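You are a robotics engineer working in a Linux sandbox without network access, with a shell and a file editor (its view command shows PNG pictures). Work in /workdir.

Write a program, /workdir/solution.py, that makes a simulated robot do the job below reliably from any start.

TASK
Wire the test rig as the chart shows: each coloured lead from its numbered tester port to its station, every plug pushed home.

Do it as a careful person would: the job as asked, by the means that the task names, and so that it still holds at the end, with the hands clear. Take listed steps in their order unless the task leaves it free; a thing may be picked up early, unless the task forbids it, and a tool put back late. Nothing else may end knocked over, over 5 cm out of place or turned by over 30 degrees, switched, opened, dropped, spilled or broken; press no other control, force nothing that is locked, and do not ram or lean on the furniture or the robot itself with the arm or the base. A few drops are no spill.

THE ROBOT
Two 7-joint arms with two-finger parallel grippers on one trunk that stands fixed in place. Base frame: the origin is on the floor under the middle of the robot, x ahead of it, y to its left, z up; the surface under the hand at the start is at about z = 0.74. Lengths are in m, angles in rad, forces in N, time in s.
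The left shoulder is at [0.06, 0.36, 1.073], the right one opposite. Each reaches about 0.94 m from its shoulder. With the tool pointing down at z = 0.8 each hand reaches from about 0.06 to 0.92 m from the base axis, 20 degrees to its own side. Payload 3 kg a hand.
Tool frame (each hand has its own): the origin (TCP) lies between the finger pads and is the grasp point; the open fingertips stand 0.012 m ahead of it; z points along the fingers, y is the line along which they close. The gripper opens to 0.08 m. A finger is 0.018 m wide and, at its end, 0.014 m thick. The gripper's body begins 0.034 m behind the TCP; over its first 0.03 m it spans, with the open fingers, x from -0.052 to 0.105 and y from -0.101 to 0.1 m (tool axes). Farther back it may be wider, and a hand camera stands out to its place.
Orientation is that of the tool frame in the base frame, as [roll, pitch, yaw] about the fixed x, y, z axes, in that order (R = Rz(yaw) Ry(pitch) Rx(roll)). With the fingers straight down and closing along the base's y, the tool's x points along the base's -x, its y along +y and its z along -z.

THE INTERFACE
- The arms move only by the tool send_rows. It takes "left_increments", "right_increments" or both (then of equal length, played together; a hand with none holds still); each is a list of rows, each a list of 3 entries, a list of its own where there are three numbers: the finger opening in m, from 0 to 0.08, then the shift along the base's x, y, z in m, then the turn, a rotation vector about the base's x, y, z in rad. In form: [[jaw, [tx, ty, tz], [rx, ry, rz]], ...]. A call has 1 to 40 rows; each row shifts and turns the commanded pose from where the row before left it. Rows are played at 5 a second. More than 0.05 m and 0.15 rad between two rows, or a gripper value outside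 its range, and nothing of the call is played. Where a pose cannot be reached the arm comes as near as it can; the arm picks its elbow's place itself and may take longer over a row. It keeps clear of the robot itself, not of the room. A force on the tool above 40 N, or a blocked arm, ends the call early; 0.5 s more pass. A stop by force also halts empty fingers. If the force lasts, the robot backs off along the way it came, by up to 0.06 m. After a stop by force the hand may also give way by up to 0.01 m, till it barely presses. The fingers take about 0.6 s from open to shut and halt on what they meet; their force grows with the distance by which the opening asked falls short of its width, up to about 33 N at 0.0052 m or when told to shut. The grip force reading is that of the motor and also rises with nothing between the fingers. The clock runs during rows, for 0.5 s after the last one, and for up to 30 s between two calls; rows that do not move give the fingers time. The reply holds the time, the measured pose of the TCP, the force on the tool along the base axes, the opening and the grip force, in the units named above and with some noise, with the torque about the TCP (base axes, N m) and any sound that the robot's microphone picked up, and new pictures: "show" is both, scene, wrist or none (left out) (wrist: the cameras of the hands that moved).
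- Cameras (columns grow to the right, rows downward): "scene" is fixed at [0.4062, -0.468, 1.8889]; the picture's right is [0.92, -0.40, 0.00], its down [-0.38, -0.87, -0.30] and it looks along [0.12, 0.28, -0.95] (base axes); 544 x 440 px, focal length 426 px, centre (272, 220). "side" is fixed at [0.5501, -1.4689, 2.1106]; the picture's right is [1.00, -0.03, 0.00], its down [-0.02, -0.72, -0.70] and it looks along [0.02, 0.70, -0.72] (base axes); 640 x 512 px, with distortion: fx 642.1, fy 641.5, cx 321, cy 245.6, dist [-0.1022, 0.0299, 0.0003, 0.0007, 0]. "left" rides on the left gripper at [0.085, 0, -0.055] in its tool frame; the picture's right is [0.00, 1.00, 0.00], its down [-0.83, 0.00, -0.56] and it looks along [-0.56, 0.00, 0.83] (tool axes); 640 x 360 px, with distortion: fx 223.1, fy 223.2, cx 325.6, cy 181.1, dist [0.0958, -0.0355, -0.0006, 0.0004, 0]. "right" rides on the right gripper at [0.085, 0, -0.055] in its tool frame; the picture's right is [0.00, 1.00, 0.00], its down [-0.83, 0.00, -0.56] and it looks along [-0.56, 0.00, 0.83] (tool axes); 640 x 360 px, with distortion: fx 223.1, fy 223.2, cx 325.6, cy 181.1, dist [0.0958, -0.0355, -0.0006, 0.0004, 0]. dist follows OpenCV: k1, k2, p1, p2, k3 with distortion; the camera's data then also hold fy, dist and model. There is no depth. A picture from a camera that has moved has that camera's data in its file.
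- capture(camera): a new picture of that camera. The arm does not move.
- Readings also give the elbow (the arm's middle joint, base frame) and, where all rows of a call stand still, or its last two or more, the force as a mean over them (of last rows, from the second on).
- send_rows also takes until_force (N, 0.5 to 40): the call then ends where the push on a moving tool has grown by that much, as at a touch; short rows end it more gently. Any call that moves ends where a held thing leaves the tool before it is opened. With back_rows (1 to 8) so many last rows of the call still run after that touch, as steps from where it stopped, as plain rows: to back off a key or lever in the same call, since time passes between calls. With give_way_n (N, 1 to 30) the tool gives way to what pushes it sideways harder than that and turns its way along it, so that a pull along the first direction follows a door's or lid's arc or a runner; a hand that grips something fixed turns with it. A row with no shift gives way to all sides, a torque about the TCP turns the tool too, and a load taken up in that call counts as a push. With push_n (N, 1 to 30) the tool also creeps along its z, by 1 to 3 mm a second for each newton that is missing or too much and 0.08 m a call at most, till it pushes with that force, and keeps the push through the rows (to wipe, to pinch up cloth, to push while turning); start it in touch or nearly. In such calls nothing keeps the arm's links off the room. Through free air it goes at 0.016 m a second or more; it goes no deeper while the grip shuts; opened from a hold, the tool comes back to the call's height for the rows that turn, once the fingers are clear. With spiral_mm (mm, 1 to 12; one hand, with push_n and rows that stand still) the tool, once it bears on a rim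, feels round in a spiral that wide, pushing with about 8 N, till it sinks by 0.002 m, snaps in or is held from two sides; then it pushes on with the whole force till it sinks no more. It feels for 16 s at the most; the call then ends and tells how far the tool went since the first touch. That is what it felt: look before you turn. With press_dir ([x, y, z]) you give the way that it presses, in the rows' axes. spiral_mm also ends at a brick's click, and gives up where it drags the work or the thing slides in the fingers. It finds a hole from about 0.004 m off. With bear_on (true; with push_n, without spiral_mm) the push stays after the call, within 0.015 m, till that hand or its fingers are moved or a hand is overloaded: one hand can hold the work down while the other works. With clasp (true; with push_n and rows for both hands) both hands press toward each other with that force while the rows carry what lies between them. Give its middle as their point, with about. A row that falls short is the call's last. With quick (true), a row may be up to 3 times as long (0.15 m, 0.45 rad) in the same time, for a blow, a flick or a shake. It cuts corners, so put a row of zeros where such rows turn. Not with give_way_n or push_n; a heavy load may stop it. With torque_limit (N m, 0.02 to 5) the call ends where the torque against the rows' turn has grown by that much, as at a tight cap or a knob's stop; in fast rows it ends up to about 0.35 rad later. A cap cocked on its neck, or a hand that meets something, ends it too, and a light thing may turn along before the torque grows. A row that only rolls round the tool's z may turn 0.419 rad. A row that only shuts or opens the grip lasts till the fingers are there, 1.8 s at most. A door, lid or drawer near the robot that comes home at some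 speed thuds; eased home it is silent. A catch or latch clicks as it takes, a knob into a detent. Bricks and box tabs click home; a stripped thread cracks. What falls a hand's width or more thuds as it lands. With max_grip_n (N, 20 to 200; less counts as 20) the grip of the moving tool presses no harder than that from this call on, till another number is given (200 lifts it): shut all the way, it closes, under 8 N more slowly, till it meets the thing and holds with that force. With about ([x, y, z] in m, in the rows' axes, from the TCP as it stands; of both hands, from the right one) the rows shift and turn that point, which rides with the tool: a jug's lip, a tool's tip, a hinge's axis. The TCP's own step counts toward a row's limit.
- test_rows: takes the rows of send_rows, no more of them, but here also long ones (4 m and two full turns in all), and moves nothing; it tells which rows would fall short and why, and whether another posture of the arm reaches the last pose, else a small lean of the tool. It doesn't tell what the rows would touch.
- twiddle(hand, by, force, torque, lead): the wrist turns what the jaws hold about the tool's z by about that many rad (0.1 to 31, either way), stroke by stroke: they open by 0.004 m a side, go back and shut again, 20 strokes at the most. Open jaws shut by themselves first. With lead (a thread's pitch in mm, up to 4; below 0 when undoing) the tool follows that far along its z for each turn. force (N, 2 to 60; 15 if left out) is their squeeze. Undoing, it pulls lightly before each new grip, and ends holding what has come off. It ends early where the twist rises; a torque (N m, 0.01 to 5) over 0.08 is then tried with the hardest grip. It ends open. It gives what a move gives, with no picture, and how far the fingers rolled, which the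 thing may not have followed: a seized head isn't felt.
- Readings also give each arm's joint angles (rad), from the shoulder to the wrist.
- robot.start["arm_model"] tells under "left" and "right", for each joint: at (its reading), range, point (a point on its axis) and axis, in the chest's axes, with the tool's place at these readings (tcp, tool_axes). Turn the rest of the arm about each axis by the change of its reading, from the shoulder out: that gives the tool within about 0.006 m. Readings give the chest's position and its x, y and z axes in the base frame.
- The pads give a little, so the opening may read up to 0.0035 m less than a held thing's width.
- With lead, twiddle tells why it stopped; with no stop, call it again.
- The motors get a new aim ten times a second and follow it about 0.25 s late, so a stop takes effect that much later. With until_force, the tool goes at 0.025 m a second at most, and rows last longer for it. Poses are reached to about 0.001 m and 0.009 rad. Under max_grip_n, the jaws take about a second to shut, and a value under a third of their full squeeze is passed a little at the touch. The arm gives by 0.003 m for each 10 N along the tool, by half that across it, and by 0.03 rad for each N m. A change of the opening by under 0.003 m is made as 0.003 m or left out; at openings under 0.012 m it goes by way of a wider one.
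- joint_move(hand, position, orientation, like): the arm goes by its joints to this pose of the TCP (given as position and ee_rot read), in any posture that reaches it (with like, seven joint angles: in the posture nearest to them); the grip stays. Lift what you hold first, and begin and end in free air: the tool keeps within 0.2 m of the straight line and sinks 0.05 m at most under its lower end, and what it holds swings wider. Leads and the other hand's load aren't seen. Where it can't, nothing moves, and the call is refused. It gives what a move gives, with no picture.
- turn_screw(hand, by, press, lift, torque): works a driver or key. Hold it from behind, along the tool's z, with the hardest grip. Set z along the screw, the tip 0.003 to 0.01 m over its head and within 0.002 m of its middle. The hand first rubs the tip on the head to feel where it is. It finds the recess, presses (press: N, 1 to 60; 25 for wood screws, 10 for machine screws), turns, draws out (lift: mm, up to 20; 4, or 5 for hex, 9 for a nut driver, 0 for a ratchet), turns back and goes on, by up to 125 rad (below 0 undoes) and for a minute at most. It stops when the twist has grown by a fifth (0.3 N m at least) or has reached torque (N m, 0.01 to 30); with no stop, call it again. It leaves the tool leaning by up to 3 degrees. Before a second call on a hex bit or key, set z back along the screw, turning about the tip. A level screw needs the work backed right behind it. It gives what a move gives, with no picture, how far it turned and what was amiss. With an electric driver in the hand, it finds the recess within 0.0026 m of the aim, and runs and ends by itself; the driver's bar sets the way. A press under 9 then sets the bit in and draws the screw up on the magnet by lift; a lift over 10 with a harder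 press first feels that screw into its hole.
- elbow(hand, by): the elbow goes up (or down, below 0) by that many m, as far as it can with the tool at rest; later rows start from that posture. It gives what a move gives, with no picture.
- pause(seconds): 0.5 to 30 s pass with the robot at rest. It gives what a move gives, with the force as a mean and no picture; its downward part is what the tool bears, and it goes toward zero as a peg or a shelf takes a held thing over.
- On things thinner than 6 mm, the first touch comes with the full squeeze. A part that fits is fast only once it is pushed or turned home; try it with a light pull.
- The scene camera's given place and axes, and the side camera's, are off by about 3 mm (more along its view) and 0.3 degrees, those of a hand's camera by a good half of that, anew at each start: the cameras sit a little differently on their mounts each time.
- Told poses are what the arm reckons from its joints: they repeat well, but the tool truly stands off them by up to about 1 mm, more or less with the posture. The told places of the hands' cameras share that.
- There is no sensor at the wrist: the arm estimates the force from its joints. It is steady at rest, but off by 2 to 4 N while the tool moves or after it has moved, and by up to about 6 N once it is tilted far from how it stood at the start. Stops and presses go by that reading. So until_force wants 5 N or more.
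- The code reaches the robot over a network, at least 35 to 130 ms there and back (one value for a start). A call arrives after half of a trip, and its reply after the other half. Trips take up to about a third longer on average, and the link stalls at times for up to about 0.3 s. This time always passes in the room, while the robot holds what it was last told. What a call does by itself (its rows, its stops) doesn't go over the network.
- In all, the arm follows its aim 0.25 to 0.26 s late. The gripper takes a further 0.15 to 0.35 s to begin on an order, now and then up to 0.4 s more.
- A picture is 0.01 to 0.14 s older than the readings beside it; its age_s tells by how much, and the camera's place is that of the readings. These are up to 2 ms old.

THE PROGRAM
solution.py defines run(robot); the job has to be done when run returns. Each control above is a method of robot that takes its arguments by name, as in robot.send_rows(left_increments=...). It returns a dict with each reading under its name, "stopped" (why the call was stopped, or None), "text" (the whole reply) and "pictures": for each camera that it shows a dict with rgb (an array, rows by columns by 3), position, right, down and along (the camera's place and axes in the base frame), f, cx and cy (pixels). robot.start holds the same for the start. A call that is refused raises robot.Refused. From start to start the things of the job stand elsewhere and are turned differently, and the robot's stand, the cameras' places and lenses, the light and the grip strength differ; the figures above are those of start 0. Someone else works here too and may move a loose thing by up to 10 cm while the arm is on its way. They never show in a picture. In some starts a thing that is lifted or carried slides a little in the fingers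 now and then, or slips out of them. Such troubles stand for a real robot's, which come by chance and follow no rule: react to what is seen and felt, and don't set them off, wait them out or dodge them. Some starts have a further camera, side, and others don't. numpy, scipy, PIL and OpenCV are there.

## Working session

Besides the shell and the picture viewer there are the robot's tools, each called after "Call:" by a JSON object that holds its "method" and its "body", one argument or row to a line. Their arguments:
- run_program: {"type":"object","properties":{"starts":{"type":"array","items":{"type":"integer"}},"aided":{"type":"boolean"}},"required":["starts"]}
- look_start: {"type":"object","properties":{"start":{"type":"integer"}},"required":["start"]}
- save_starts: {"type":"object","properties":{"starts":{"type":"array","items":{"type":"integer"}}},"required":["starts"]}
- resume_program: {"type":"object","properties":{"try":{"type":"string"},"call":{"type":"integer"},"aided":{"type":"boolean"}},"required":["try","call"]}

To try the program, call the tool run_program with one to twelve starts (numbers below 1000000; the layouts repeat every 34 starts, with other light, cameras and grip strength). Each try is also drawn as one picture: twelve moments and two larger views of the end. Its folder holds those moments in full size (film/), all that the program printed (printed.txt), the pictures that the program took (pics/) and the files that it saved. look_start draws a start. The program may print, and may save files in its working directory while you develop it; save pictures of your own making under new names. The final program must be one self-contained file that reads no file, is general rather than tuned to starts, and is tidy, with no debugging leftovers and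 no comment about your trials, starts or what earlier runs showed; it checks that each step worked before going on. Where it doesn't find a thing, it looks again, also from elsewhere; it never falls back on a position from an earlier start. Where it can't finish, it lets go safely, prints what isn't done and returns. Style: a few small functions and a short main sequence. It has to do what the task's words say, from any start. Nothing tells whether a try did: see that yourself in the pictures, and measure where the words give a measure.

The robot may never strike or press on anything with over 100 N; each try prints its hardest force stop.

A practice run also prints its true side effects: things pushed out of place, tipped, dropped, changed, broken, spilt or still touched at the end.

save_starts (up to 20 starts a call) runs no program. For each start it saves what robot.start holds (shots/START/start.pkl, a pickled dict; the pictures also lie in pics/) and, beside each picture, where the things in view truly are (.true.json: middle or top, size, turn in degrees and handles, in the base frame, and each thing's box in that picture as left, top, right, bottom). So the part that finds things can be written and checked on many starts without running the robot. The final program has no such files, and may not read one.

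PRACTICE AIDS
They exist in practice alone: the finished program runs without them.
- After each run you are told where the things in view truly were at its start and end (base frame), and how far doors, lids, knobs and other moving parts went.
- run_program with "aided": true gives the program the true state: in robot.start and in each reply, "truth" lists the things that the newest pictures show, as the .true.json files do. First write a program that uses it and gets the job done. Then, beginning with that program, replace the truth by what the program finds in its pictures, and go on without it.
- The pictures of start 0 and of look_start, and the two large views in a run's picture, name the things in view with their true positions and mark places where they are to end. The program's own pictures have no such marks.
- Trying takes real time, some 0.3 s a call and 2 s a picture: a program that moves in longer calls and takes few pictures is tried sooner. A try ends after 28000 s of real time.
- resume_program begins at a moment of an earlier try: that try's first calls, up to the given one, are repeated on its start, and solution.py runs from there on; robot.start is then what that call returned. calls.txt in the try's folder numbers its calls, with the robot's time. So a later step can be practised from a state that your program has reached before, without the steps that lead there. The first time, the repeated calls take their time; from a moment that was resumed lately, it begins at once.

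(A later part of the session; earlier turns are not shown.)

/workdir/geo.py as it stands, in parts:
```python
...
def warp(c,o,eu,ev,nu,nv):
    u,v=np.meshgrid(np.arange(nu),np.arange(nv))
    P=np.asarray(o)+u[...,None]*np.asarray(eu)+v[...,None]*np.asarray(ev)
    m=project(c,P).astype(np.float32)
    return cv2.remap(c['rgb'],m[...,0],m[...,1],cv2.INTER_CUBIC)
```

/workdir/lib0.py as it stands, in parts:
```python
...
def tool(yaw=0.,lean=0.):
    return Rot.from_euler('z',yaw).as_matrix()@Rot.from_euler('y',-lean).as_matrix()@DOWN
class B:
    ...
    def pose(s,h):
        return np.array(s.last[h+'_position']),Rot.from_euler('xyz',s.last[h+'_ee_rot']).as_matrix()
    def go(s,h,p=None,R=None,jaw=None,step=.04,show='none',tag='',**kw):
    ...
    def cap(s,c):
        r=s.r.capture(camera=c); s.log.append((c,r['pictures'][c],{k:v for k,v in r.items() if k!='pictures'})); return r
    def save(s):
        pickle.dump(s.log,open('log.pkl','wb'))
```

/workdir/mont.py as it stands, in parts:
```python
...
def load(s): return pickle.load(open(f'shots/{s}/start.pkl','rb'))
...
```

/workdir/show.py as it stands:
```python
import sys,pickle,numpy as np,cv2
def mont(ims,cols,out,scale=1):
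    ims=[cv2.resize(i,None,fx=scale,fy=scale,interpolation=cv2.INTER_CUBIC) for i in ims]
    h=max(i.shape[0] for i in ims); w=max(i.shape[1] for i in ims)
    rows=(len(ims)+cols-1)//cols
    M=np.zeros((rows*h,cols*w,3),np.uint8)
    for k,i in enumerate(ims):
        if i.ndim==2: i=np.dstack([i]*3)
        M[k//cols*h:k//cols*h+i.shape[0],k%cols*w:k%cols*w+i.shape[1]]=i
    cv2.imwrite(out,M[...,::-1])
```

View /workdir/v/a.png

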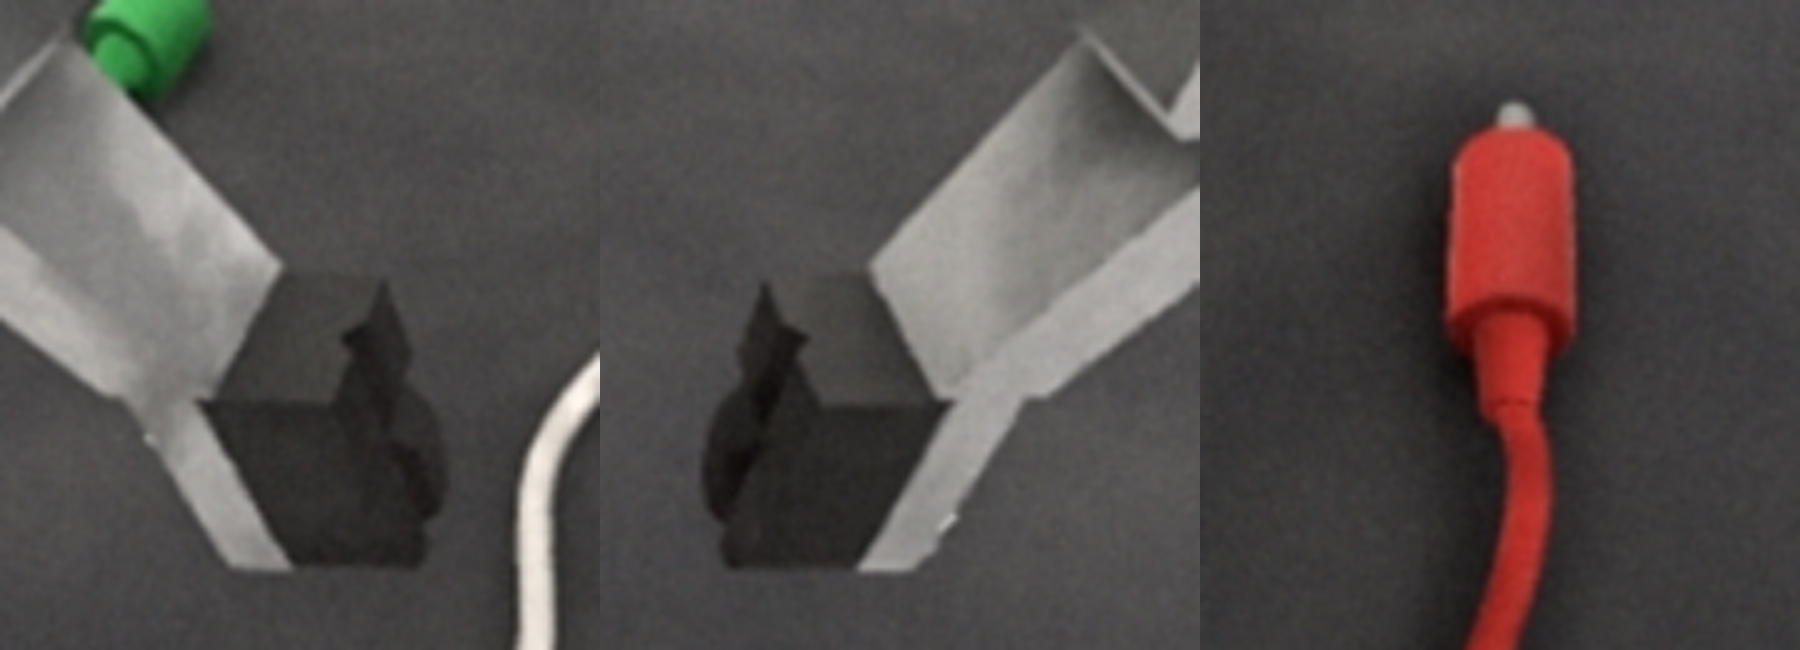

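```bash
cd /workdir; cat lib0.py > solution.py; cat >> solution.py <<'E'
def run(robot):
    b=B(robot)
    b.go('right',[.5,-.14,.98],tool(0,0),jaw=.02)
    b.go('left',[.5,.14,1.1],tool(-np.pi/2,.97)); b.cap('left')
    b.go('right',[.5,-.1,.98],tool(0,0)); 
    b.go('left',[.5,.1,1.06],tool(-np.pi/2,.97)); b.cap('left')
    b.go('right',[.5,-.1,.98],tool(np.pi/2,0)); b.cap('left')
    b.go('right',[.5,-.1,.98],tool(np.pi/4,0)); b.cap('left')
    b.go('right',[.5,-.1,.98],tool(0,0))
    b.go('right',[.5,-.1,.98],tool(-np.pi/4,0)); b.cap('left')
    b.go('right',[.5,-.1,.98],tool(-np.pi/2,0)); b.cap('left')
    b.go('right',[.5,-.1,.98],tool(-np.pi/2,0),jaw=.08); b.cap('left')
    b.save()
E
```

```text
(no output)
```

Call:
{"method": "run_program", "body": {
  "starts": [0]
}}

```text
start 0: the program ran to its end; ended at 26 s after 17 calls; force stops 0; side effects: none; picture: runs/004_start0/film.png
truly, at the start (base frame, m): red lead middle [0.471, -0.27, 0.743]; red plug middle [0.481, -0.078, 0.747], turned 3.0 degrees; red plug middle [0.46, -0.461, 0.747], turned 171.0 degrees; white lead middle [0.53, -0.406, 0.743]; white plug middle [0.56, -0.217, 0.747], turned -5.0 degrees; white plug middle [0.499, -0.596, 0.747], turned 162.0 degrees; blue lead middle [0.589, 0.14, 0.743]; blue plug middle [0.586, 0.332, 0.747], turned 8.0 degrees; blue plug middle [0.591, -0.052, 0.747], turned 169.0 degrees; green lead middle [0.62, -0.454, 0.743]; green plug middle [0.626, -0.262, 0.747], turned 2.0 degrees; green plug middle [0.613, -0.645, 0.747], turned 170.0 degrees; orange lead middle [0.639, -0.35, 0.743]; orange plug middle [0.646, -0.159, 0.747], turned 1.0 degrees; orange plug middle [0.63, -0.542, 0.747], turned 170.0 degrees; yellow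 lead middle [0.502, 0.008, 0.743]
truly, at the end (base frame, m): red lead middle [0.471, -0.27, 0.743]; red plug middle [0.481, -0.078, 0.747], turned 3.0 degrees; red plug middle [0.46, -0.461, 0.747], turned 171.0 degrees; white lead middle [0.53, -0.406, 0.743]; white plug middle [0.56, -0.217, 0.747], turned -5.0 degrees; white plug middle [0.499, -0.596, 0.747], turned 162.0 degrees; blue lead middle [0.589, 0.14, 0.743]; blue plug middle [0.586, 0.332, 0.747], turned 8.0 degrees; blue plug middle [0.591, -0.052, 0.747], turned 169.0 degrees; green lead middle [0.62, -0.454, 0.743]; green plug middle [0.626, -0.262, 0.747], turned 2.0 degrees; green plug middle [0.613, -0.645, 0.747], turned 170.0 degrees; orange lead middle [0.639, -0.35, 0.743]; orange plug middle [0.646, -0.159, 0.747], turned 1.0 degrees; orange plug middle [0.63, -0.542, 0.747], turned 170.0 degrees; yellow lead middle [0.502, 0.008, 0.743]
 right t 2.8 err [ 0.2 -0.8  0.2] [ 0.     0.004 -0.002] F [1.3, 0.9, 1.4] w 0.02 0.1 None
 left t 6.2 err [0.6 0.5 1. ] [-0.001 -0.005  0.   ] F [0.6, 0.9, -0.9] w 0.08 0.1 None
 right t 7.4 err [-0.7 -0.5  0.2] [-0.006 -0.004 -0.004] F [2.0, -1.9, -0.4] w 0.02 0.0 None
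 left t 8.5 err [-0.3  0.4 -0.4] [ 0.001 -0.    -0.001] F [0.3, 2.0, 0.5] w 0.08 0.1 None
 right t 12.7 err [-0.1  0.2  0.4] [0.002 0.007 0.002] F [1.8, -1.3, 0.6] w 0.02 0.0 None
 right t 14.9 err [-0.8  1.1 -0.7] [-0.001 -0.004  0.002] F [2.9, -0.9, -1.5] w 0.02 0.1 None
 right t 17.1 err [ 0.   0.1 -0.1] [ 0.001  0.002 -0.002] F [1.3, 0.1, 0.4] w 0.02 0.0 None
 right t 19.1 err [ 0.  -0.1 -0.3] [-0.     0.     0.002] F [2.4, -1.5, 2.0] w 0.02 0.2 None
 right t 23.8 err [ 0.1 -0.5  0.1] [ 0.002 -0.004 -0.005] F [2.1, -1.0, -0.2] w 0.02 0.0 None
 right t 25.4 err [0.6 0.4 0.2] [0.005 0.005 0.005] F [1.3, -0.8, 0.2] w 0.08 0.0 None
```

```bash
cd /workdir; python3 - <<'E'
from show import *; from geo import *
import glob
L=pickle.load(open(sorted(glob.glob('runs/*/log.pkl'))[-1],'rb'))
mont([l[1]['rgb'][::-1,::-1][:,100:540] for l in L[:6]],3,'v/a.png',1.4)
E
```

```text
(no output)
```

View /workdir/v/a.png

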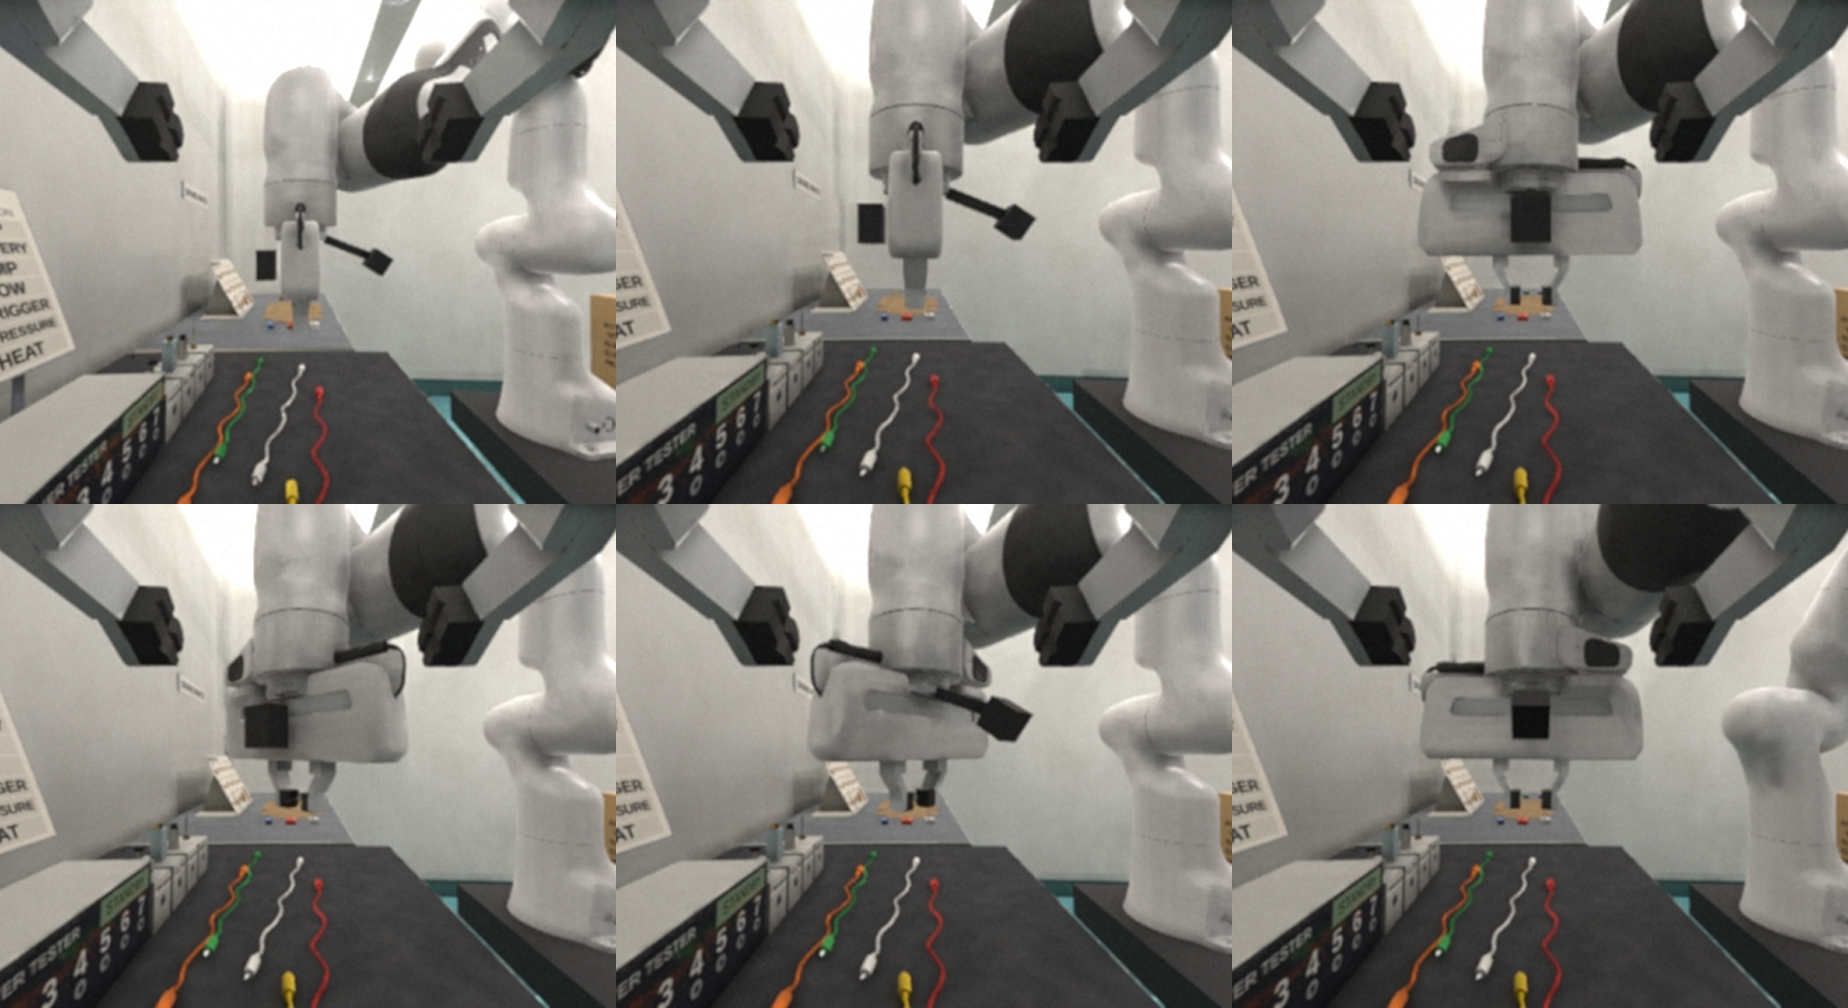

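```bash
cd /workdir; python3 - <<'E'
from show import *; from geo import *
L=pickle.load(open('runs/004_start0/log.pkl','rb'))
c=L[1][1]
s=.00025
im=warp(c,[.5+.12,-.1005,.98+.16],[-s,0,0],[0,0,-s],1040,760).copy()
for k in range(-12,15):
    x=int((.12+k*.01)/s); cv2.line(im,(x,0),(x,760),(255,0,0) if k%5==0 else (0,200,255),1); cv2.putText(im,str(k*10),(x+2,750),0,.4,(255,0,0))
for k in range(-2,17):
    y=int((.16-k*.01)/s); cv2.line(im,(0,y),(1040,y),(255,0,0) if k%5==0 else (0,200,255),1); cv2.putText(im,str(k*10),(2,y-2),0,.4,(255,0,0))
L=pickle.load(open('runs/003_start0/log.pkl','rb'))
s=.0001
c=L[7][1]
p=warp(c,[.46+.035,-.461+.04,.747],[0,-s,0],[-s,0,0],800,700).copy()
for k in range(-4,5): cv2.line(p,(400+k*100,0),(400+k*100,700),(0,200,255),1)
for k in range(-3,4): cv2.line(p,(0,350+k*100),(800,350+k*100),(0,200,255),1)
mont([im,p],2,'v/a.png',.9)
E
```

```text
(no output)
```

View /workdir/v/a.png

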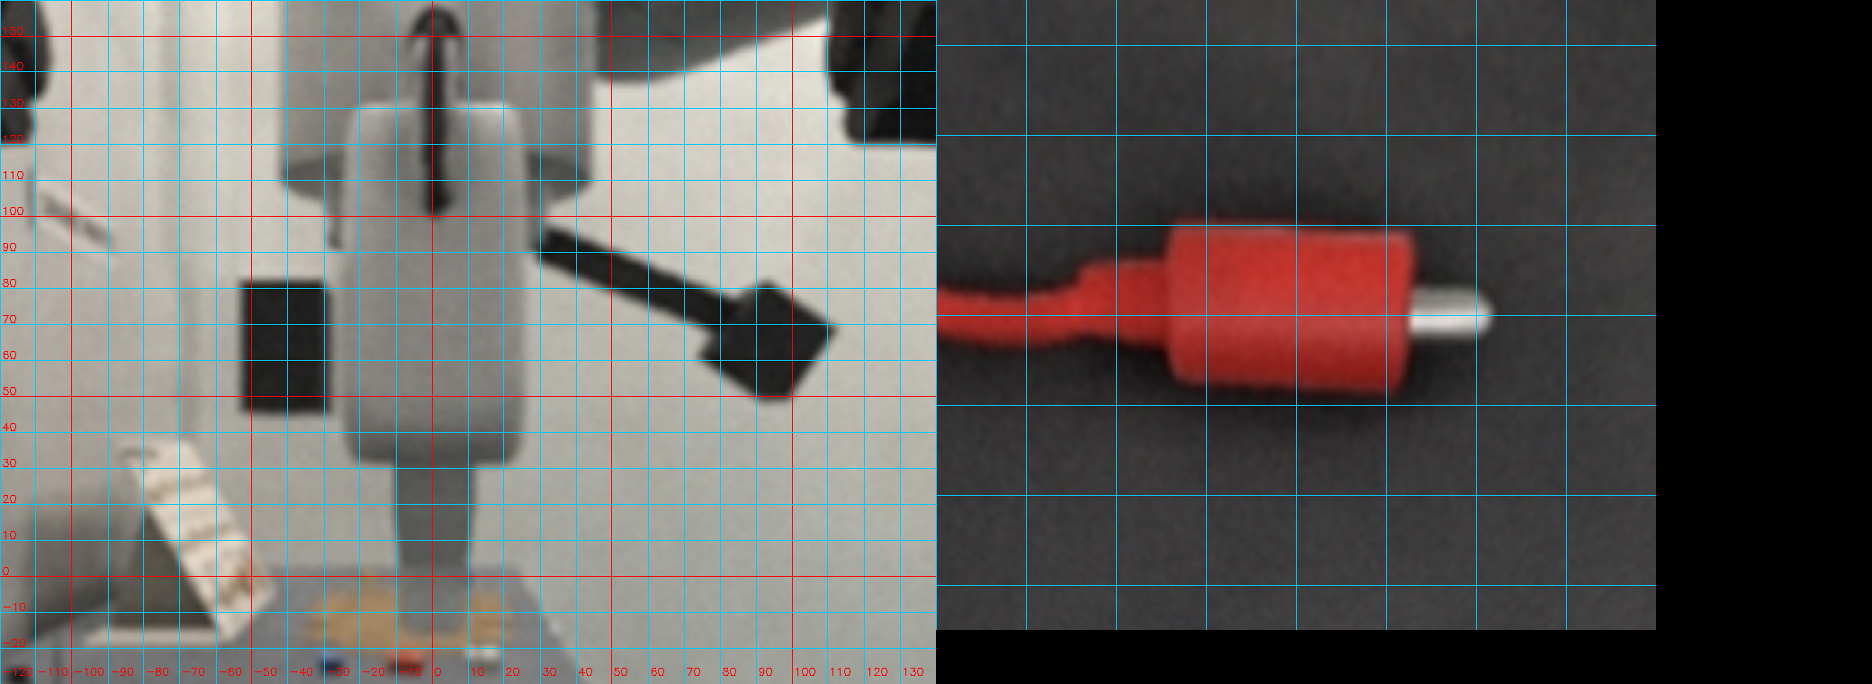

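```bash
cd /workdir; cat lib0.py > solution.py; cat >> solution.py <<'E'
def run(robot):
    b=B(robot); h='right'; TH=np.radians(30)
    b.go('left',[.55,.3,1.0],tool())
    yaw=np.radians(85); a=np.array([np.cos(yaw),np.sin(yaw),0]); P=np.array([.56,-.217,.747])
    R=tool(yaw,TH)
    g=P-a*.011
    t=robot.test_rows(right_increments=[[.03,[.1,.1,-.2],[0,0,1.5]],[.03,[.5,.1,-.2],[0,0,1.5]]]); print(t)
    b.go(h,g+[0,0,.1],R,jaw=.03); b.cap(h)
    b.go(h,g+[0,0,.03],R); b.cap(h)
    b.go(h,g+[0,0,.015],R); b.cap(h)
    for i in range(3):
        r=robot.send_rows(right_increments=[[.03,[0,0,0],[0,0,0]]]*2); print(r['right_position'],r['right_ee_rot'],r['right_wrist_force']); b.last=r
    r=b.go(h,g+[0,0,0],R,step=.001,until_force=6); print(r['text']); b.cap(h)
    p,_=b.pose(h)
    b.go(h,p+[0,0,.0015],R)
    r=b.go(h,jaw=0.); print(r['text']); b.cap(h)
    p,_=b.pose(h); up=p[2]-.747; print('up',up, p-g)
    b.go(h,p+[0,0,.08],R); b.cap(h)
    R=tool(0,TH); S=np.array([.724,-.139,.779])
    b.go(h,S+[-.12,0,up+.03],R); b.cap(h)
    b.go(h,S+[-.07,0,up],R); b.cap(h)
    b.go('left',[.62,.1,.86],tool(-1.2,.5)); b.cap('left')
    b.go(h,S+[-.042,0,up],R); b.cap(h); b.cap('left')
    r=b.go(h,S+[-.015,0,up],R,step=.001,until_force=8); print(r['text']); b.cap(h); b.cap('left')
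    r=b.go(h,S+[-.015,0,up],R,step=.001,until_force=15); print(r['text']); b.cap(h); b.cap('left')
    b.cap('side')
    b.save()
E
```

```text
(no output)
```

Call:
{"method": "run_program", "body": {
  "starts": [0],
  "aided": true
}}

```text
start 0: the program ran to its end; ended at 31 s after 34 calls; force stops 0; side effects: white lead a is still touched; picture: runs/005_start0/film.png
truly, at the start (base frame, m): red lead middle [0.471, -0.27, 0.743]; red plug middle [0.481, -0.078, 0.747], turned 3.0 degrees; red plug middle [0.46, -0.461, 0.747], turned 171.0 degrees; white lead middle [0.53, -0.406, 0.743]; white plug middle [0.56, -0.217, 0.747], turned -5.0 degrees; white plug middle [0.499, -0.596, 0.747], turned 162.0 degrees; blue lead middle [0.589, 0.14, 0.743]; blue plug middle [0.586, 0.332, 0.747], turned 8.0 degrees; blue plug middle [0.591, -0.052, 0.747], turned 169.0 degrees; green lead middle [0.62, -0.454, 0.743]; green plug middle [0.626, -0.262, 0.747], turned 2.0 degrees; green plug middle [0.613, -0.645, 0.747], turned 170.0 degrees; orange lead middle [0.639, -0.35, 0.743]; orange plug middle [0.646, -0.159, 0.747], turned 1.0 degrees; orange plug middle [0.63, -0.542, 0.747], turned 170.0 degrees; yellow lead middle [0.502, 0.008, 0.743]
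truly, at the end (base frame, m): red lead middle [0.471, -0.27, 0.743]; red plug middle [0.481, -0.078, 0.747], turned 3.0 degrees; red plug middle [0.46, -0.461, 0.747], turned 171.0 degrees; white lead middle [0.584, -0.264, 0.753]; white plug middle [0.705, -0.14, 0.779], turned -23.0 degrees; white plug middle [0.513, -0.441, 0.747], turned 164.0 degrees; blue lead middle [0.589, 0.14, 0.743]; blue plug middle [0.591, -0.052, 0.747], turned 169.0 degrees; green lead middle [0.62, -0.454, 0.743]; green plug middle [0.626, -0.262, 0.747], turned 2.0 degrees; green plug middle [0.613, -0.645, 0.747], turned 170.0 degrees; orange lead middle [0.639, -0.35, 0.743]; orange plug middle [0.646, -0.159, 0.747], turned 1.0 degrees; orange plug middle [0.63, -0.542, 0.747], turned 170.0 degrees; yellow lead middle [0.502, 0.008, 0.743]; yellow plug middle [0.49, 0.2, 0.747], turned 7.0 degrees
 0.  -0.8] [ 0.006 -0.    -0.   ] F [1.0, 0.7, 0.8] w 0.0128 32.5 None
 right t 28.4 err [-17.3   0.3   0.2] [ 0.007 -0.002 -0.001] F [2.4, 1.8, 0.3] w 0.0128 33.1 stopped in row 13 (right hand): the force on the tool changed by as much as was asked; the commanded pose now lies on the row's line, as far along as the tool got
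time_s: 28.4
left_position: [0.6203, 0.1, 0.8605]
left_ee_rot: [-3.14, 0.496, 1.939]
left_wrist_force: [-0.3, 1.0, 0.1]
left_torque: [-0.11, 0.19, 0.06]
left_gripper_width: 0.08
left_gripper_force: 0.1
left_joint angles: [-0.035, 0.492, 0.475, 2.154, 0.632, 0.253, -1.44]
left_elbow: [0.275, 0.3301, 1.3171]
right_position: [0.6917, -0.1387, 0.7893]
right_ee_rot: [3.133, 0.526, 3.136]
right_wrist_force: [2.4, 1.8, 0.3]
right_torque: [-0.29, 0.25, 0.05]
right_gripper_width: 0.0128
right_gripper_force: 33.1
right_joint angles: [0.367, 0.932, 0.19, 1.44, 2.201, -0.454, -1.899]
right_elbow: [0.336, -0.2372, 1.1959]
right joints allow a turn about the tool's z of: [4.363, -1.92]
chest position: [-0.0001, -0.0002, 1.0729]
chest axes: [[1.0, 0.0, 0.0], [0.0, 1.0, 0.0], [0.0, 0.0, 1.0]]
stopped in row 13 (right hand): the force on the tool changed by as much as was asked; the commanded pose now lies on the row's line, as far along as the tool got
 right t 30.9 err [-15.7   0.3   0. ] [-0.002  0.004 -0.001] F [-1.0, 0.5, 0.2] w 0.0128 32.6 stopped in row 8 (right hand): the force on the tool changed by as much as was asked; the commanded pose now lies on the row's line, as far along as the tool got
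time_s: 30.9
left_position: [0.6203, 0.1, 0.8605]
left_ee_rot: [-3.14, 0.496, 1.939]
left_wrist_force: [0.2, 0.8, 0.6]
left_torque: [-0.02, 0.1, 0.13]
left_gripper_width: 0.08
left_gripper_force: 0.2
left_joint angles: [-0.035, 0.492, 0.475, 2.154, 0.632, 0.253, -1.44]
left_elbow: [0.275, 0.3301, 1.3171]
right_position: [0.6933, -0.1387, 0.7891]
right_ee_rot: [-3.139, 0.52, 3.142]
right_wrist_force: [-1.0, 0.5, 0.2]
right_torque: [-0.28, 0.15, 0.01]
right_gripper_width: 0.0128
right_gripper_force: 32.6
right_joint angles: [0.354, 0.944, 0.208, 1.419, 2.194, -0.476, -1.909]
right_elbow: [0.3389, -0.2392, 1.1931]
right joints allow a turn about the tool's z of: [4.363, -1.92]
chest position: [-0.0002, -0.0001, 1.0729]
chest axes: [[1.0, 0.0, 0.0001], [0.0, 1.0, -0.0001], [-0.0001, 0.0001, 1.0]]
stopped in row 8 (right hand): the force on the tool changed by as much as was asked; the commanded pose now lies on the row's line, as far along as the tool got
```

```bash
cd /workdir; python3 - <<'E'
from show import *; from geo import *
import glob
L=pickle.load(open(sorted(glob.glob('runs/*/log.pkl'))[-1],'rb'))
print([l[0] for l in L])
mont([l[1]['rgb'][::-1,::-1][:270,140:500] for l in L[:-1]],5,'v/a.png',1.1)
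E
```

```text
['right', 'right', 'right', 'right', 'right', 'right', 'right', 'right', 'left', 'right', 'left', 'right', 'left', 'right', 'left', 'side']
```

View /workdir/v/a.png

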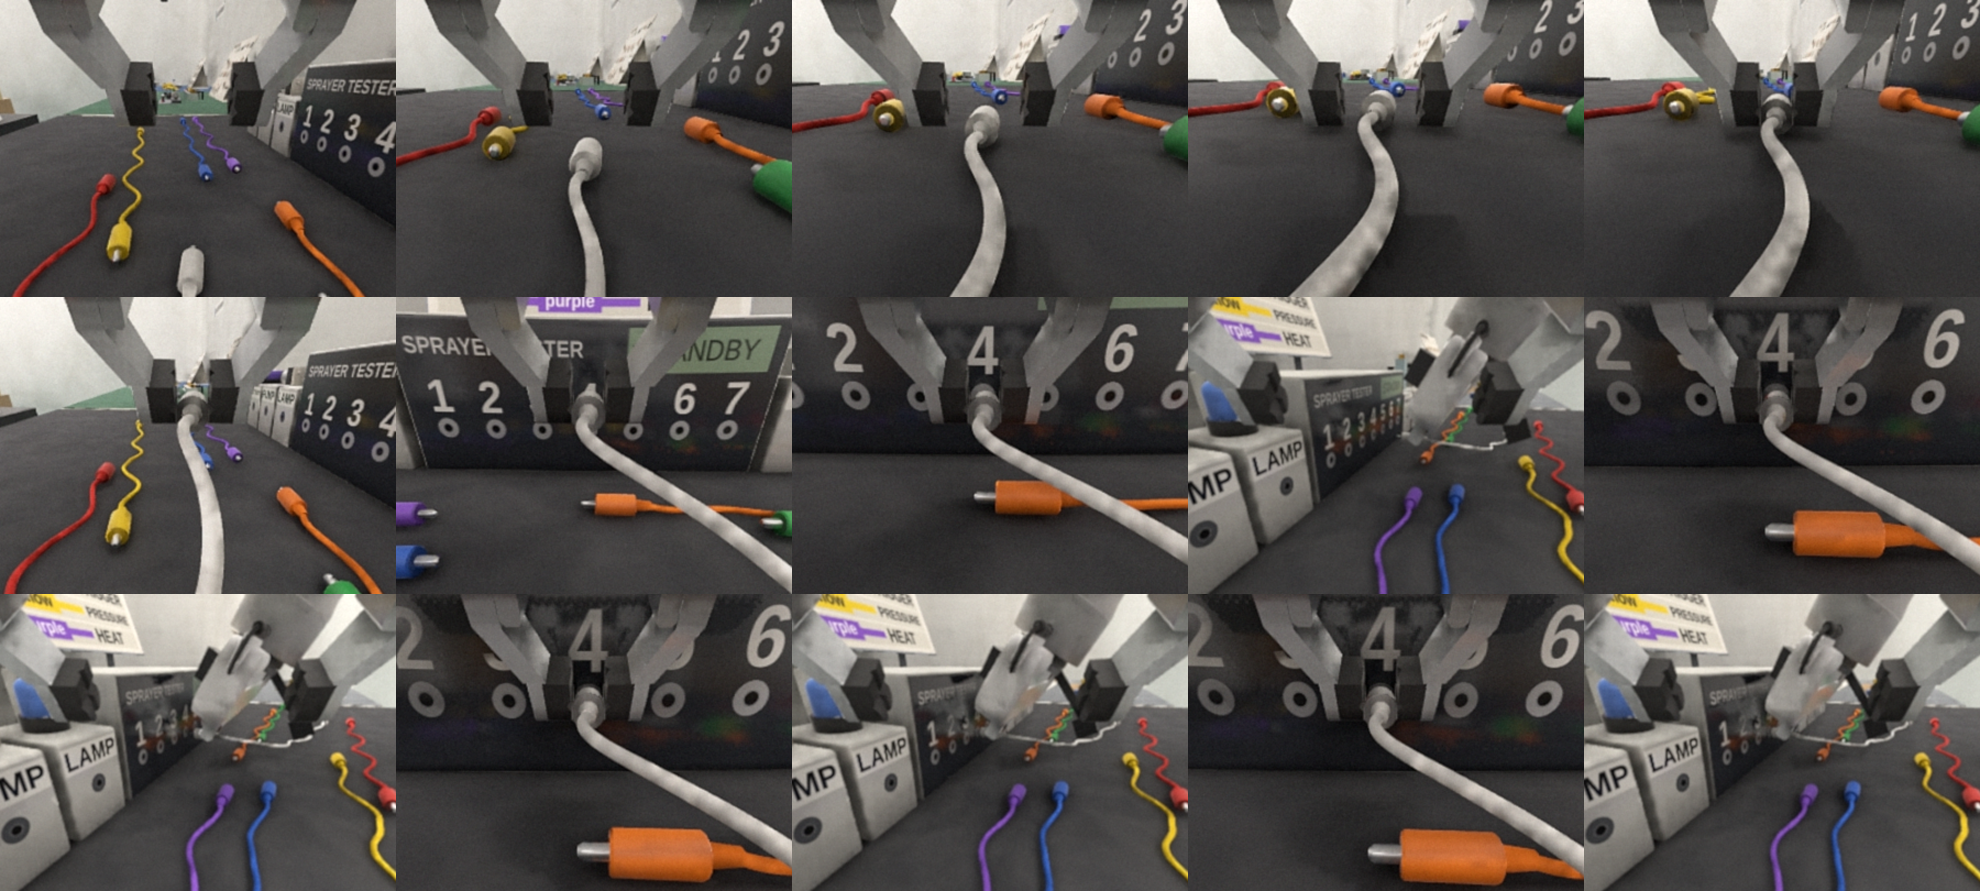

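```bash
cd /workdir; grep -v "^left_\|^chest\|_elbow\|_torque" runs/005_start0/printed.txt | cut -c1-900 | head -60
```

```text
 left t 2.0 err [0.2 0.2 0.2] [-0.002 -0.     0.   ] F [-0.8, 1.2, 0.4] w 0.08 0.1 None
{'stopped': None, 'text': 'right hand would fall short: row 2 (row 2: the arm is stretched; short by 0.212 m and 0.576 rad; no clear posture reaches the last pose from here)', 'right hand would fall short': 'row 2 (row 2: the arm is stretched; short by 0.212 m and 0.576 rad; no clear posture reaches the last pose from here)', 'truth': [{'name': 'red lead', 'centre': [0.471, -0.27, 0.743], 'corners': [[0.48, -0.099, 0.747], [0.48, -0.099, 0.747], [0.461, -0.441, 0.747], [0.461, -0.441, 0.747]], 'top_z': 0.747}, {'name': 'red plug', 'centre': [0.481, -0.078, 0.747], 'size': [0.014, 0.014, 0.046], 'yaw': 3.0, 'tilt': 90, 'foot_top_z': [0.74, 0.754]}, {'name': 'red plug', 'centre': [0.46, -0.461, 0.747], 'size': [0.014, 0.014, 0.046], 'yaw': 171.0, 'tilt': 90, 'foot_top_z': [0.74, 0.754]}, {'name': 'white lead', 'centre': [0.53, -0.406, 0.743], 'corners': [[0.557, -0.237, 0.747], [0.557, -0.
 right t 5.1 err [-0.3  0.6 -0.1] [0.001 0.001 0.001] F [1.2, -0.3, 0.4] w 0.03 0.0 None
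 right t 6.3 err [ 0.4 -0.2  0.5] [ 0.003  0.001 -0.003] F [2.6, 0.5, -0.5] w 0.03 0.2 None
 right t 7.2 err [ 0.2 -0.1  0.4] [ 0.003  0.001 -0.003] F [1.2, -0.7, 0.0] w 0.03 0.0 None
[0.5591, -0.2283, 0.7623] [3.139, 0.524, -1.662] [1.6, -0.9, -0.3]
[0.5591, -0.2283, 0.7623] [3.139, 0.524, -1.662] [1.5, -0.8, -0.3]
[0.5591, -0.2283, 0.7623] [3.139, 0.524, -1.662] [1.5, -0.8, -0.3]
 right t 13.1 err [ 0.2 -0.2  8.3] [0.001 0.001 0.006] F [0.6, -0.8, 0.6] w 0.03 0.1 stopped in row 10 (right hand): the force on the tool changed by as much as was asked; the commanded pose now lies on the row's line, as far along as the tool got
time_s: 13.1
right_position: [0.5592, -0.2282, 0.7553]
right_ee_rot: [3.14, 0.524, -1.653]
right_wrist_force: [0.6, -0.8, 0.6]
right_gripper_width: 0.03
right_gripper_force: 0.1
right_joint angles: [0.33, 0.557, -0.127, 2.227, 1.288, 0.59, -2.447]
right joints allow a turn about the tool's z of: [4.538, -1.222]
stopped in row 10 (right hand): the force on the tool changed by as much as was asked; the commanded pose now lies on the row's line, as far along as the tool got
 right t 14.0 err [-0.8  0.4  0.3] [-0.002 -0.007 -0.003] F [0.3, -2.0, -1.1] w 0.03 0.0 None
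 right t 15.3 err [0.1 0.1 0. ] [0. 0. 0.] F [0.1, -1.9, -0.9] w 0.0128 33.7 None
time_s: 15.3
right_position: [0.5585, -0.2277, 0.7571]
right_ee_rot: [-3.133, 0.522, -1.657]
right_wrist_force: [0.1, -1.9, -0.9]
right_mean force: [0.18, -1.97, -0.99]
right_gripper_width: 0.0128
right_gripper_force: 33.7
right_joint angles: [0.332, 0.55, -0.124, 2.236, 1.306, 0.576, -2.454]
right joints allow a turn about the tool's z of: [4.538, -1.222]
up 0.010099999999999998 [-0.00054129  0.00025814  0.0101    ]
 right t 16.4 err [ 0.1 -0.4 -1. ] [-0.     0.003 -0.004] F [0.9, 0.0, -0.5] w 0.0128 32.5 None
 right t 19.6 err [0.1 0.  0.7] [-0.003 -0.001  0.006] F [2.9, 0.2, 2.5] w 0.0128 33.2 None
 right t 20.7 err [ 0.1 -0.4  0.6] [ 0.001  0.004 -0.001] F [1.2, 0.3, 0.7] w 0.0128 32.7 None
 left t 23.8 err [ 0.5 -0.3  0.5] [ 0.003  0.003 -0.005] F [-1.1, 1.3, -0.4] w 0.08 0.1 None
 right t 24.9 err [ 0.   0.  -0.8] [ 0.006 -0.    -0.   ] F [1.0, 0.7, 0.8] w 0.0128 32.5 None
 right t 28.4 err [-17.3   0.3   0.2] [ 0.007 -0.002 -0.001] F [2.4, 1.8, 0.3] w 0.0128 33.1 stopped in row 13 (right hand): the force on the tool changed by as much as was asked; the commanded pose now lies on the row's line, as far along as the tool got
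time_s: 28.4
right_position: [0.6917, -0.1387, 0.7893]
right_ee_rot: [3.133, 0.526, 3.136]
right_wrist_force: [2.4, 1.8, 0.3]
right_gripper_width: 0.0128
right_gripper_force: 33.1
right_joint angles: [0.367, 0.932, 0.19, 1.44, 2.201, -0.454, -1.899]
right joints allow a turn about the tool's z of: [4.363, -1.92]
stopped in row 13 (right hand): the force on the tool changed by as much as was asked; the commanded pose now lies on the row's line, as far along as the tool got
 right t 30.9 err [-15.7   0.3   0. ] [-0.002  0.004 -0.001] F [-1.0, 0.5, 0.2] w 0.0128 32.6 stopped in row 8 (right hand): the force on the tool changed by as much as was asked; the commanded pose now lies on the row's line, as far along as the tool got
time_s: 30.9
right_position: [0.6933, -0.1387, 0.7891]
right_ee_rot: [-3.139, 0.52, 3.142]
right_wrist_force: [-1.0, 0.5, 0.2]
right_gripper_width: 0.0128
right_gripper_force: 32.6
right_joint angles: [0.354, 0.944, 0.208, 1.419, 2.194, -0.476, -1.909]
right joints allow a turn about the tool's z of: [4.363, -1.92]
stopped in row 8 (right hand): the force on the tool changed by as much as was asked; the commanded pose now lies on the row's line, as far along as the tool got
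```

```bash
cd /workdir; tail -14 runs/005_start0/calls.txt; cat lib0.py > solution.py; cat >> solution.py <<'E'
def run(robot):
    b=B(robot); h='right'; TH=np.radians(30); b.jaw[h]=0.
    def step(d,n=1,**kw):
        r=robot.send_rows(right_increments=[[b.jaw[h],d,[0,0,0]]]*n+[[b.jaw[h],[0,0,0],[0,0,0]]]*2,**kw); b.last=r
        ex={k:v for k,v in r.items() if not k.startswith(('left','right_','chest','right j')) and k not in('text','truth','pictures')}
        print(r['right_position'],r['right_ee_rot'],r.get('right_mean force'),r['right_torque'],r['right_gripper_width'],ex); return r
    step([.001,0,0],4)
    for i in range(26):
        r=step([.001,0,0])
        if r['stopped'] or r['right_mean force'][0]<-32: break
    b.cap(h); b.cap('left')
    for i in range(12):
        r=step([-.001,0,0])
        if r['stopped'] or r['right_mean force'][0]>8: break
    b.jaw[h]=.024; step([0,0,0],3); b.cap(h)
    step([-.01,0,.01],3); b.cap(h);b.cap('left')
    step([-.0,0,.02],3); b.cap(h);b.cap('left')
    b.save()
E
```

```text
21 20.7 s send_rows
22 20.9 s capture
23 23.8 s send_rows
24 23.9 s capture
25 24.9 s send_rows
26 25.0 s capture
27 25.1 s capture
28 28.4 s send_rows
29 28.5 s capture
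30 28.6 s capture
31 30.9 s send_rows
32 31.1 s capture
33 31.2 s capture
34 31.3 s capture
```

Call:
{"method": "resume_program", "body": {
  "try": "runs/005_start0",
  "call": 25
}}

```text
start 0: the program ran to its end; ended at 68 s after 40 calls; force stops 1, the hardest at 51 N; side effects: none; picture: runs/006_start0/film.png
truly, at the start (base frame, m): red lead middle [0.471, -0.27, 0.743]; red plug middle [0.481, -0.078, 0.747], turned 3.0 degrees; red plug middle [0.46, -0.461, 0.747], turned 171.0 degrees; white lead middle [0.53, -0.406, 0.743]; white plug middle [0.56, -0.217, 0.747], turned -5.0 degrees; white plug middle [0.499, -0.596, 0.747], turned 162.0 degrees; blue lead middle [0.589, 0.14, 0.743]; blue plug middle [0.586, 0.332, 0.747], turned 8.0 degrees; blue plug middle [0.591, -0.052, 0.747], turned 169.0 degrees; green lead middle [0.62, -0.454, 0.743]; green plug middle [0.626, -0.262, 0.747], turned 2.0 degrees; green plug middle [0.613, -0.645, 0.747], turned 170.0 degrees; orange lead middle [0.639, -0.35, 0.743]; orange plug middle [0.646, -0.159, 0.747], turned 1.0 degrees; orange plug middle [0.63, -0.542, 0.747], turned 170.0 degrees; yellow lead middle [0.502, 0.008, 0.743]
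truly, at the end (base frame, m): red lead middle [0.471, -0.27, 0.743]; red plug middle [0.481, -0.078, 0.747], turned 3.0 degrees; red plug middle [0.46, -0.461, 0.747], turned 171.0 degrees; white lead middle [0.588, -0.263, 0.753]; white plug middle [0.709, -0.14, 0.78], turned -69.0 degrees; white plug middle [0.514, -0.438, 0.747], turned 163.0 degrees; blue lead middle [0.589, 0.14, 0.743]; blue plug middle [0.586, 0.332, 0.747], turned 8.0 degrees; blue plug middle [0.591, -0.052, 0.747], turned 169.0 degrees; green lead middle [0.62, -0.454, 0.743]; green plug middle [0.626, -0.262, 0.747], turned 2.0 degrees; green plug middle [0.613, -0.645, 0.747], turned 170.0 degrees; orange lead middle [0.639, -0.35, 0.743]; orange plug middle [0.646, -0.159, 0.747], turned 1.0 degrees; orange plug middle [0.63, -0.542, 0.747], turned 170.0 degrees; yellow lead middle [0.502, 0.008, 0.743]
05] 0.0128 {'stopped': None, 'time_s': 48.7}
[0.698, -0.1388, 0.789] [-3.142, 0.517, 3.138] [-19.96, -0.79, 3.4] [-0.2, 0.36, 0.01] 0.0128 {'stopped': None, 'time_s': 49.9}
[0.698, -0.1388, 0.789] [3.141, 0.515, 3.138] [-22.06, -0.84, 3.8] [-0.21, 0.37, 0.01] 0.0128 {'stopped': None, 'time_s': 51.1}
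[0.6981, -0.1388, 0.789] [3.142, 0.513, 3.138] [-24.19, -0.71, 4.04] [-0.2, 0.41, 0.01] 0.0128 {'stopped': None, 'time_s': 52.4}
[0.6989, -0.1385, 0.789] [-3.14, 0.511, 3.138] [-27.49, -1.58, 3.92] [-0.24, 0.37, -0.02] 0.0128 {'stopped': None, 'time_s': 53.6}
[0.6992, -0.1385, 0.7889] [-3.14, 0.509, 3.136] [-28.71, -1.62, 4.03] [-0.25, 0.39, -0.02] 0.0128 {'stopped': None, 'time_s': 54.8}
[0.6994, -0.1385, 0.7889] [-3.14, 0.509, 3.136] [-29.3, -1.57, 4.09] [-0.24, 0.4, -0.02] 0.0128 {'stopped': None, 'time_s': 56.0}
[0.7006, -0.138, 0.7902] [-3.131, 0.529, -3.136] None [-1.21, -1.16, 0.29] 0.0128 {'stopped': 'stopped in row 2 (right hand): the force on the tool passed its limit at 51 N (the readings are from after the stop); the commanded pose is now the measured one', 'time_s': 57.0, 'stops so far': '1, the hardest at 51 N', 'stopped in row 2 (right hand)': 'the force on the tool passed its limit at 51 N (the readings are from after the stop); the commanded pose is now the measured one'}
[0.7007, -0.1383, 0.7897] [-3.131, 0.53, -3.136] [1.48, 0.26, 1.96] [-0.23, 0.17, 0.11] 0.0128 {'stopped': None, 'time_s': 58.5, 'stops so far': '1, the hardest at 51 N'}
[0.7006, -0.1383, 0.7898] [-3.137, 0.529, -3.138] [3.53, 0.94, 2.79] [-0.02, 0.12, 0.22] 0.0128 {'stopped': None, 'time_s': 59.7, 'stops so far': '1, the hardest at 51 N'}
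[0.7005, -0.1383, 0.7898] [-3.137, 0.529, -3.138] [6.93, 0.54, 2.65] [-0.02, 0.11, 0.24] 0.0128 {'stopped': None, 'time_s': 60.9, 'stops so far': '1, the hardest at 51 N'}
[0.7005, -0.1383, 0.7898] [-3.137, 0.531, -3.14] [9.3, -0.07, 2.18] [-0.02, 0.1, 0.23] 0.0128 {'stopped': None, 'time_s': 62.1, 'stops so far': '1, the hardest at 51 N'}
[0.7005, -0.1383, 0.7898] [-3.138, 0.529, -3.14] [1.97, -1.16, 1.2] [-0.03, 0.2, 0.18] 0.024 {'stopped': None, 'time_s': 64.4, 'stops so far': '1, the hardest at 51 N'}
[0.6667, -0.1387, 0.8187] [-3.135, 0.52, -3.136] [1.11, -0.15, 1.24] [-0.08, 0.13, 0.11] 0.024 {'stopped': None, 'time_s': 66.3, 'stops so far': '1, the hardest at 51 N'}
[0.6673, -0.1385, 0.8791] [-3.135, 0.522, -3.136] [1.36, -0.21, 0.41] [0.0, 0.18, 0.13] 0.024 {'stopped': None, 'time_s': 68.2, 'stops so far': '1, the hardest at 51 N'}
```

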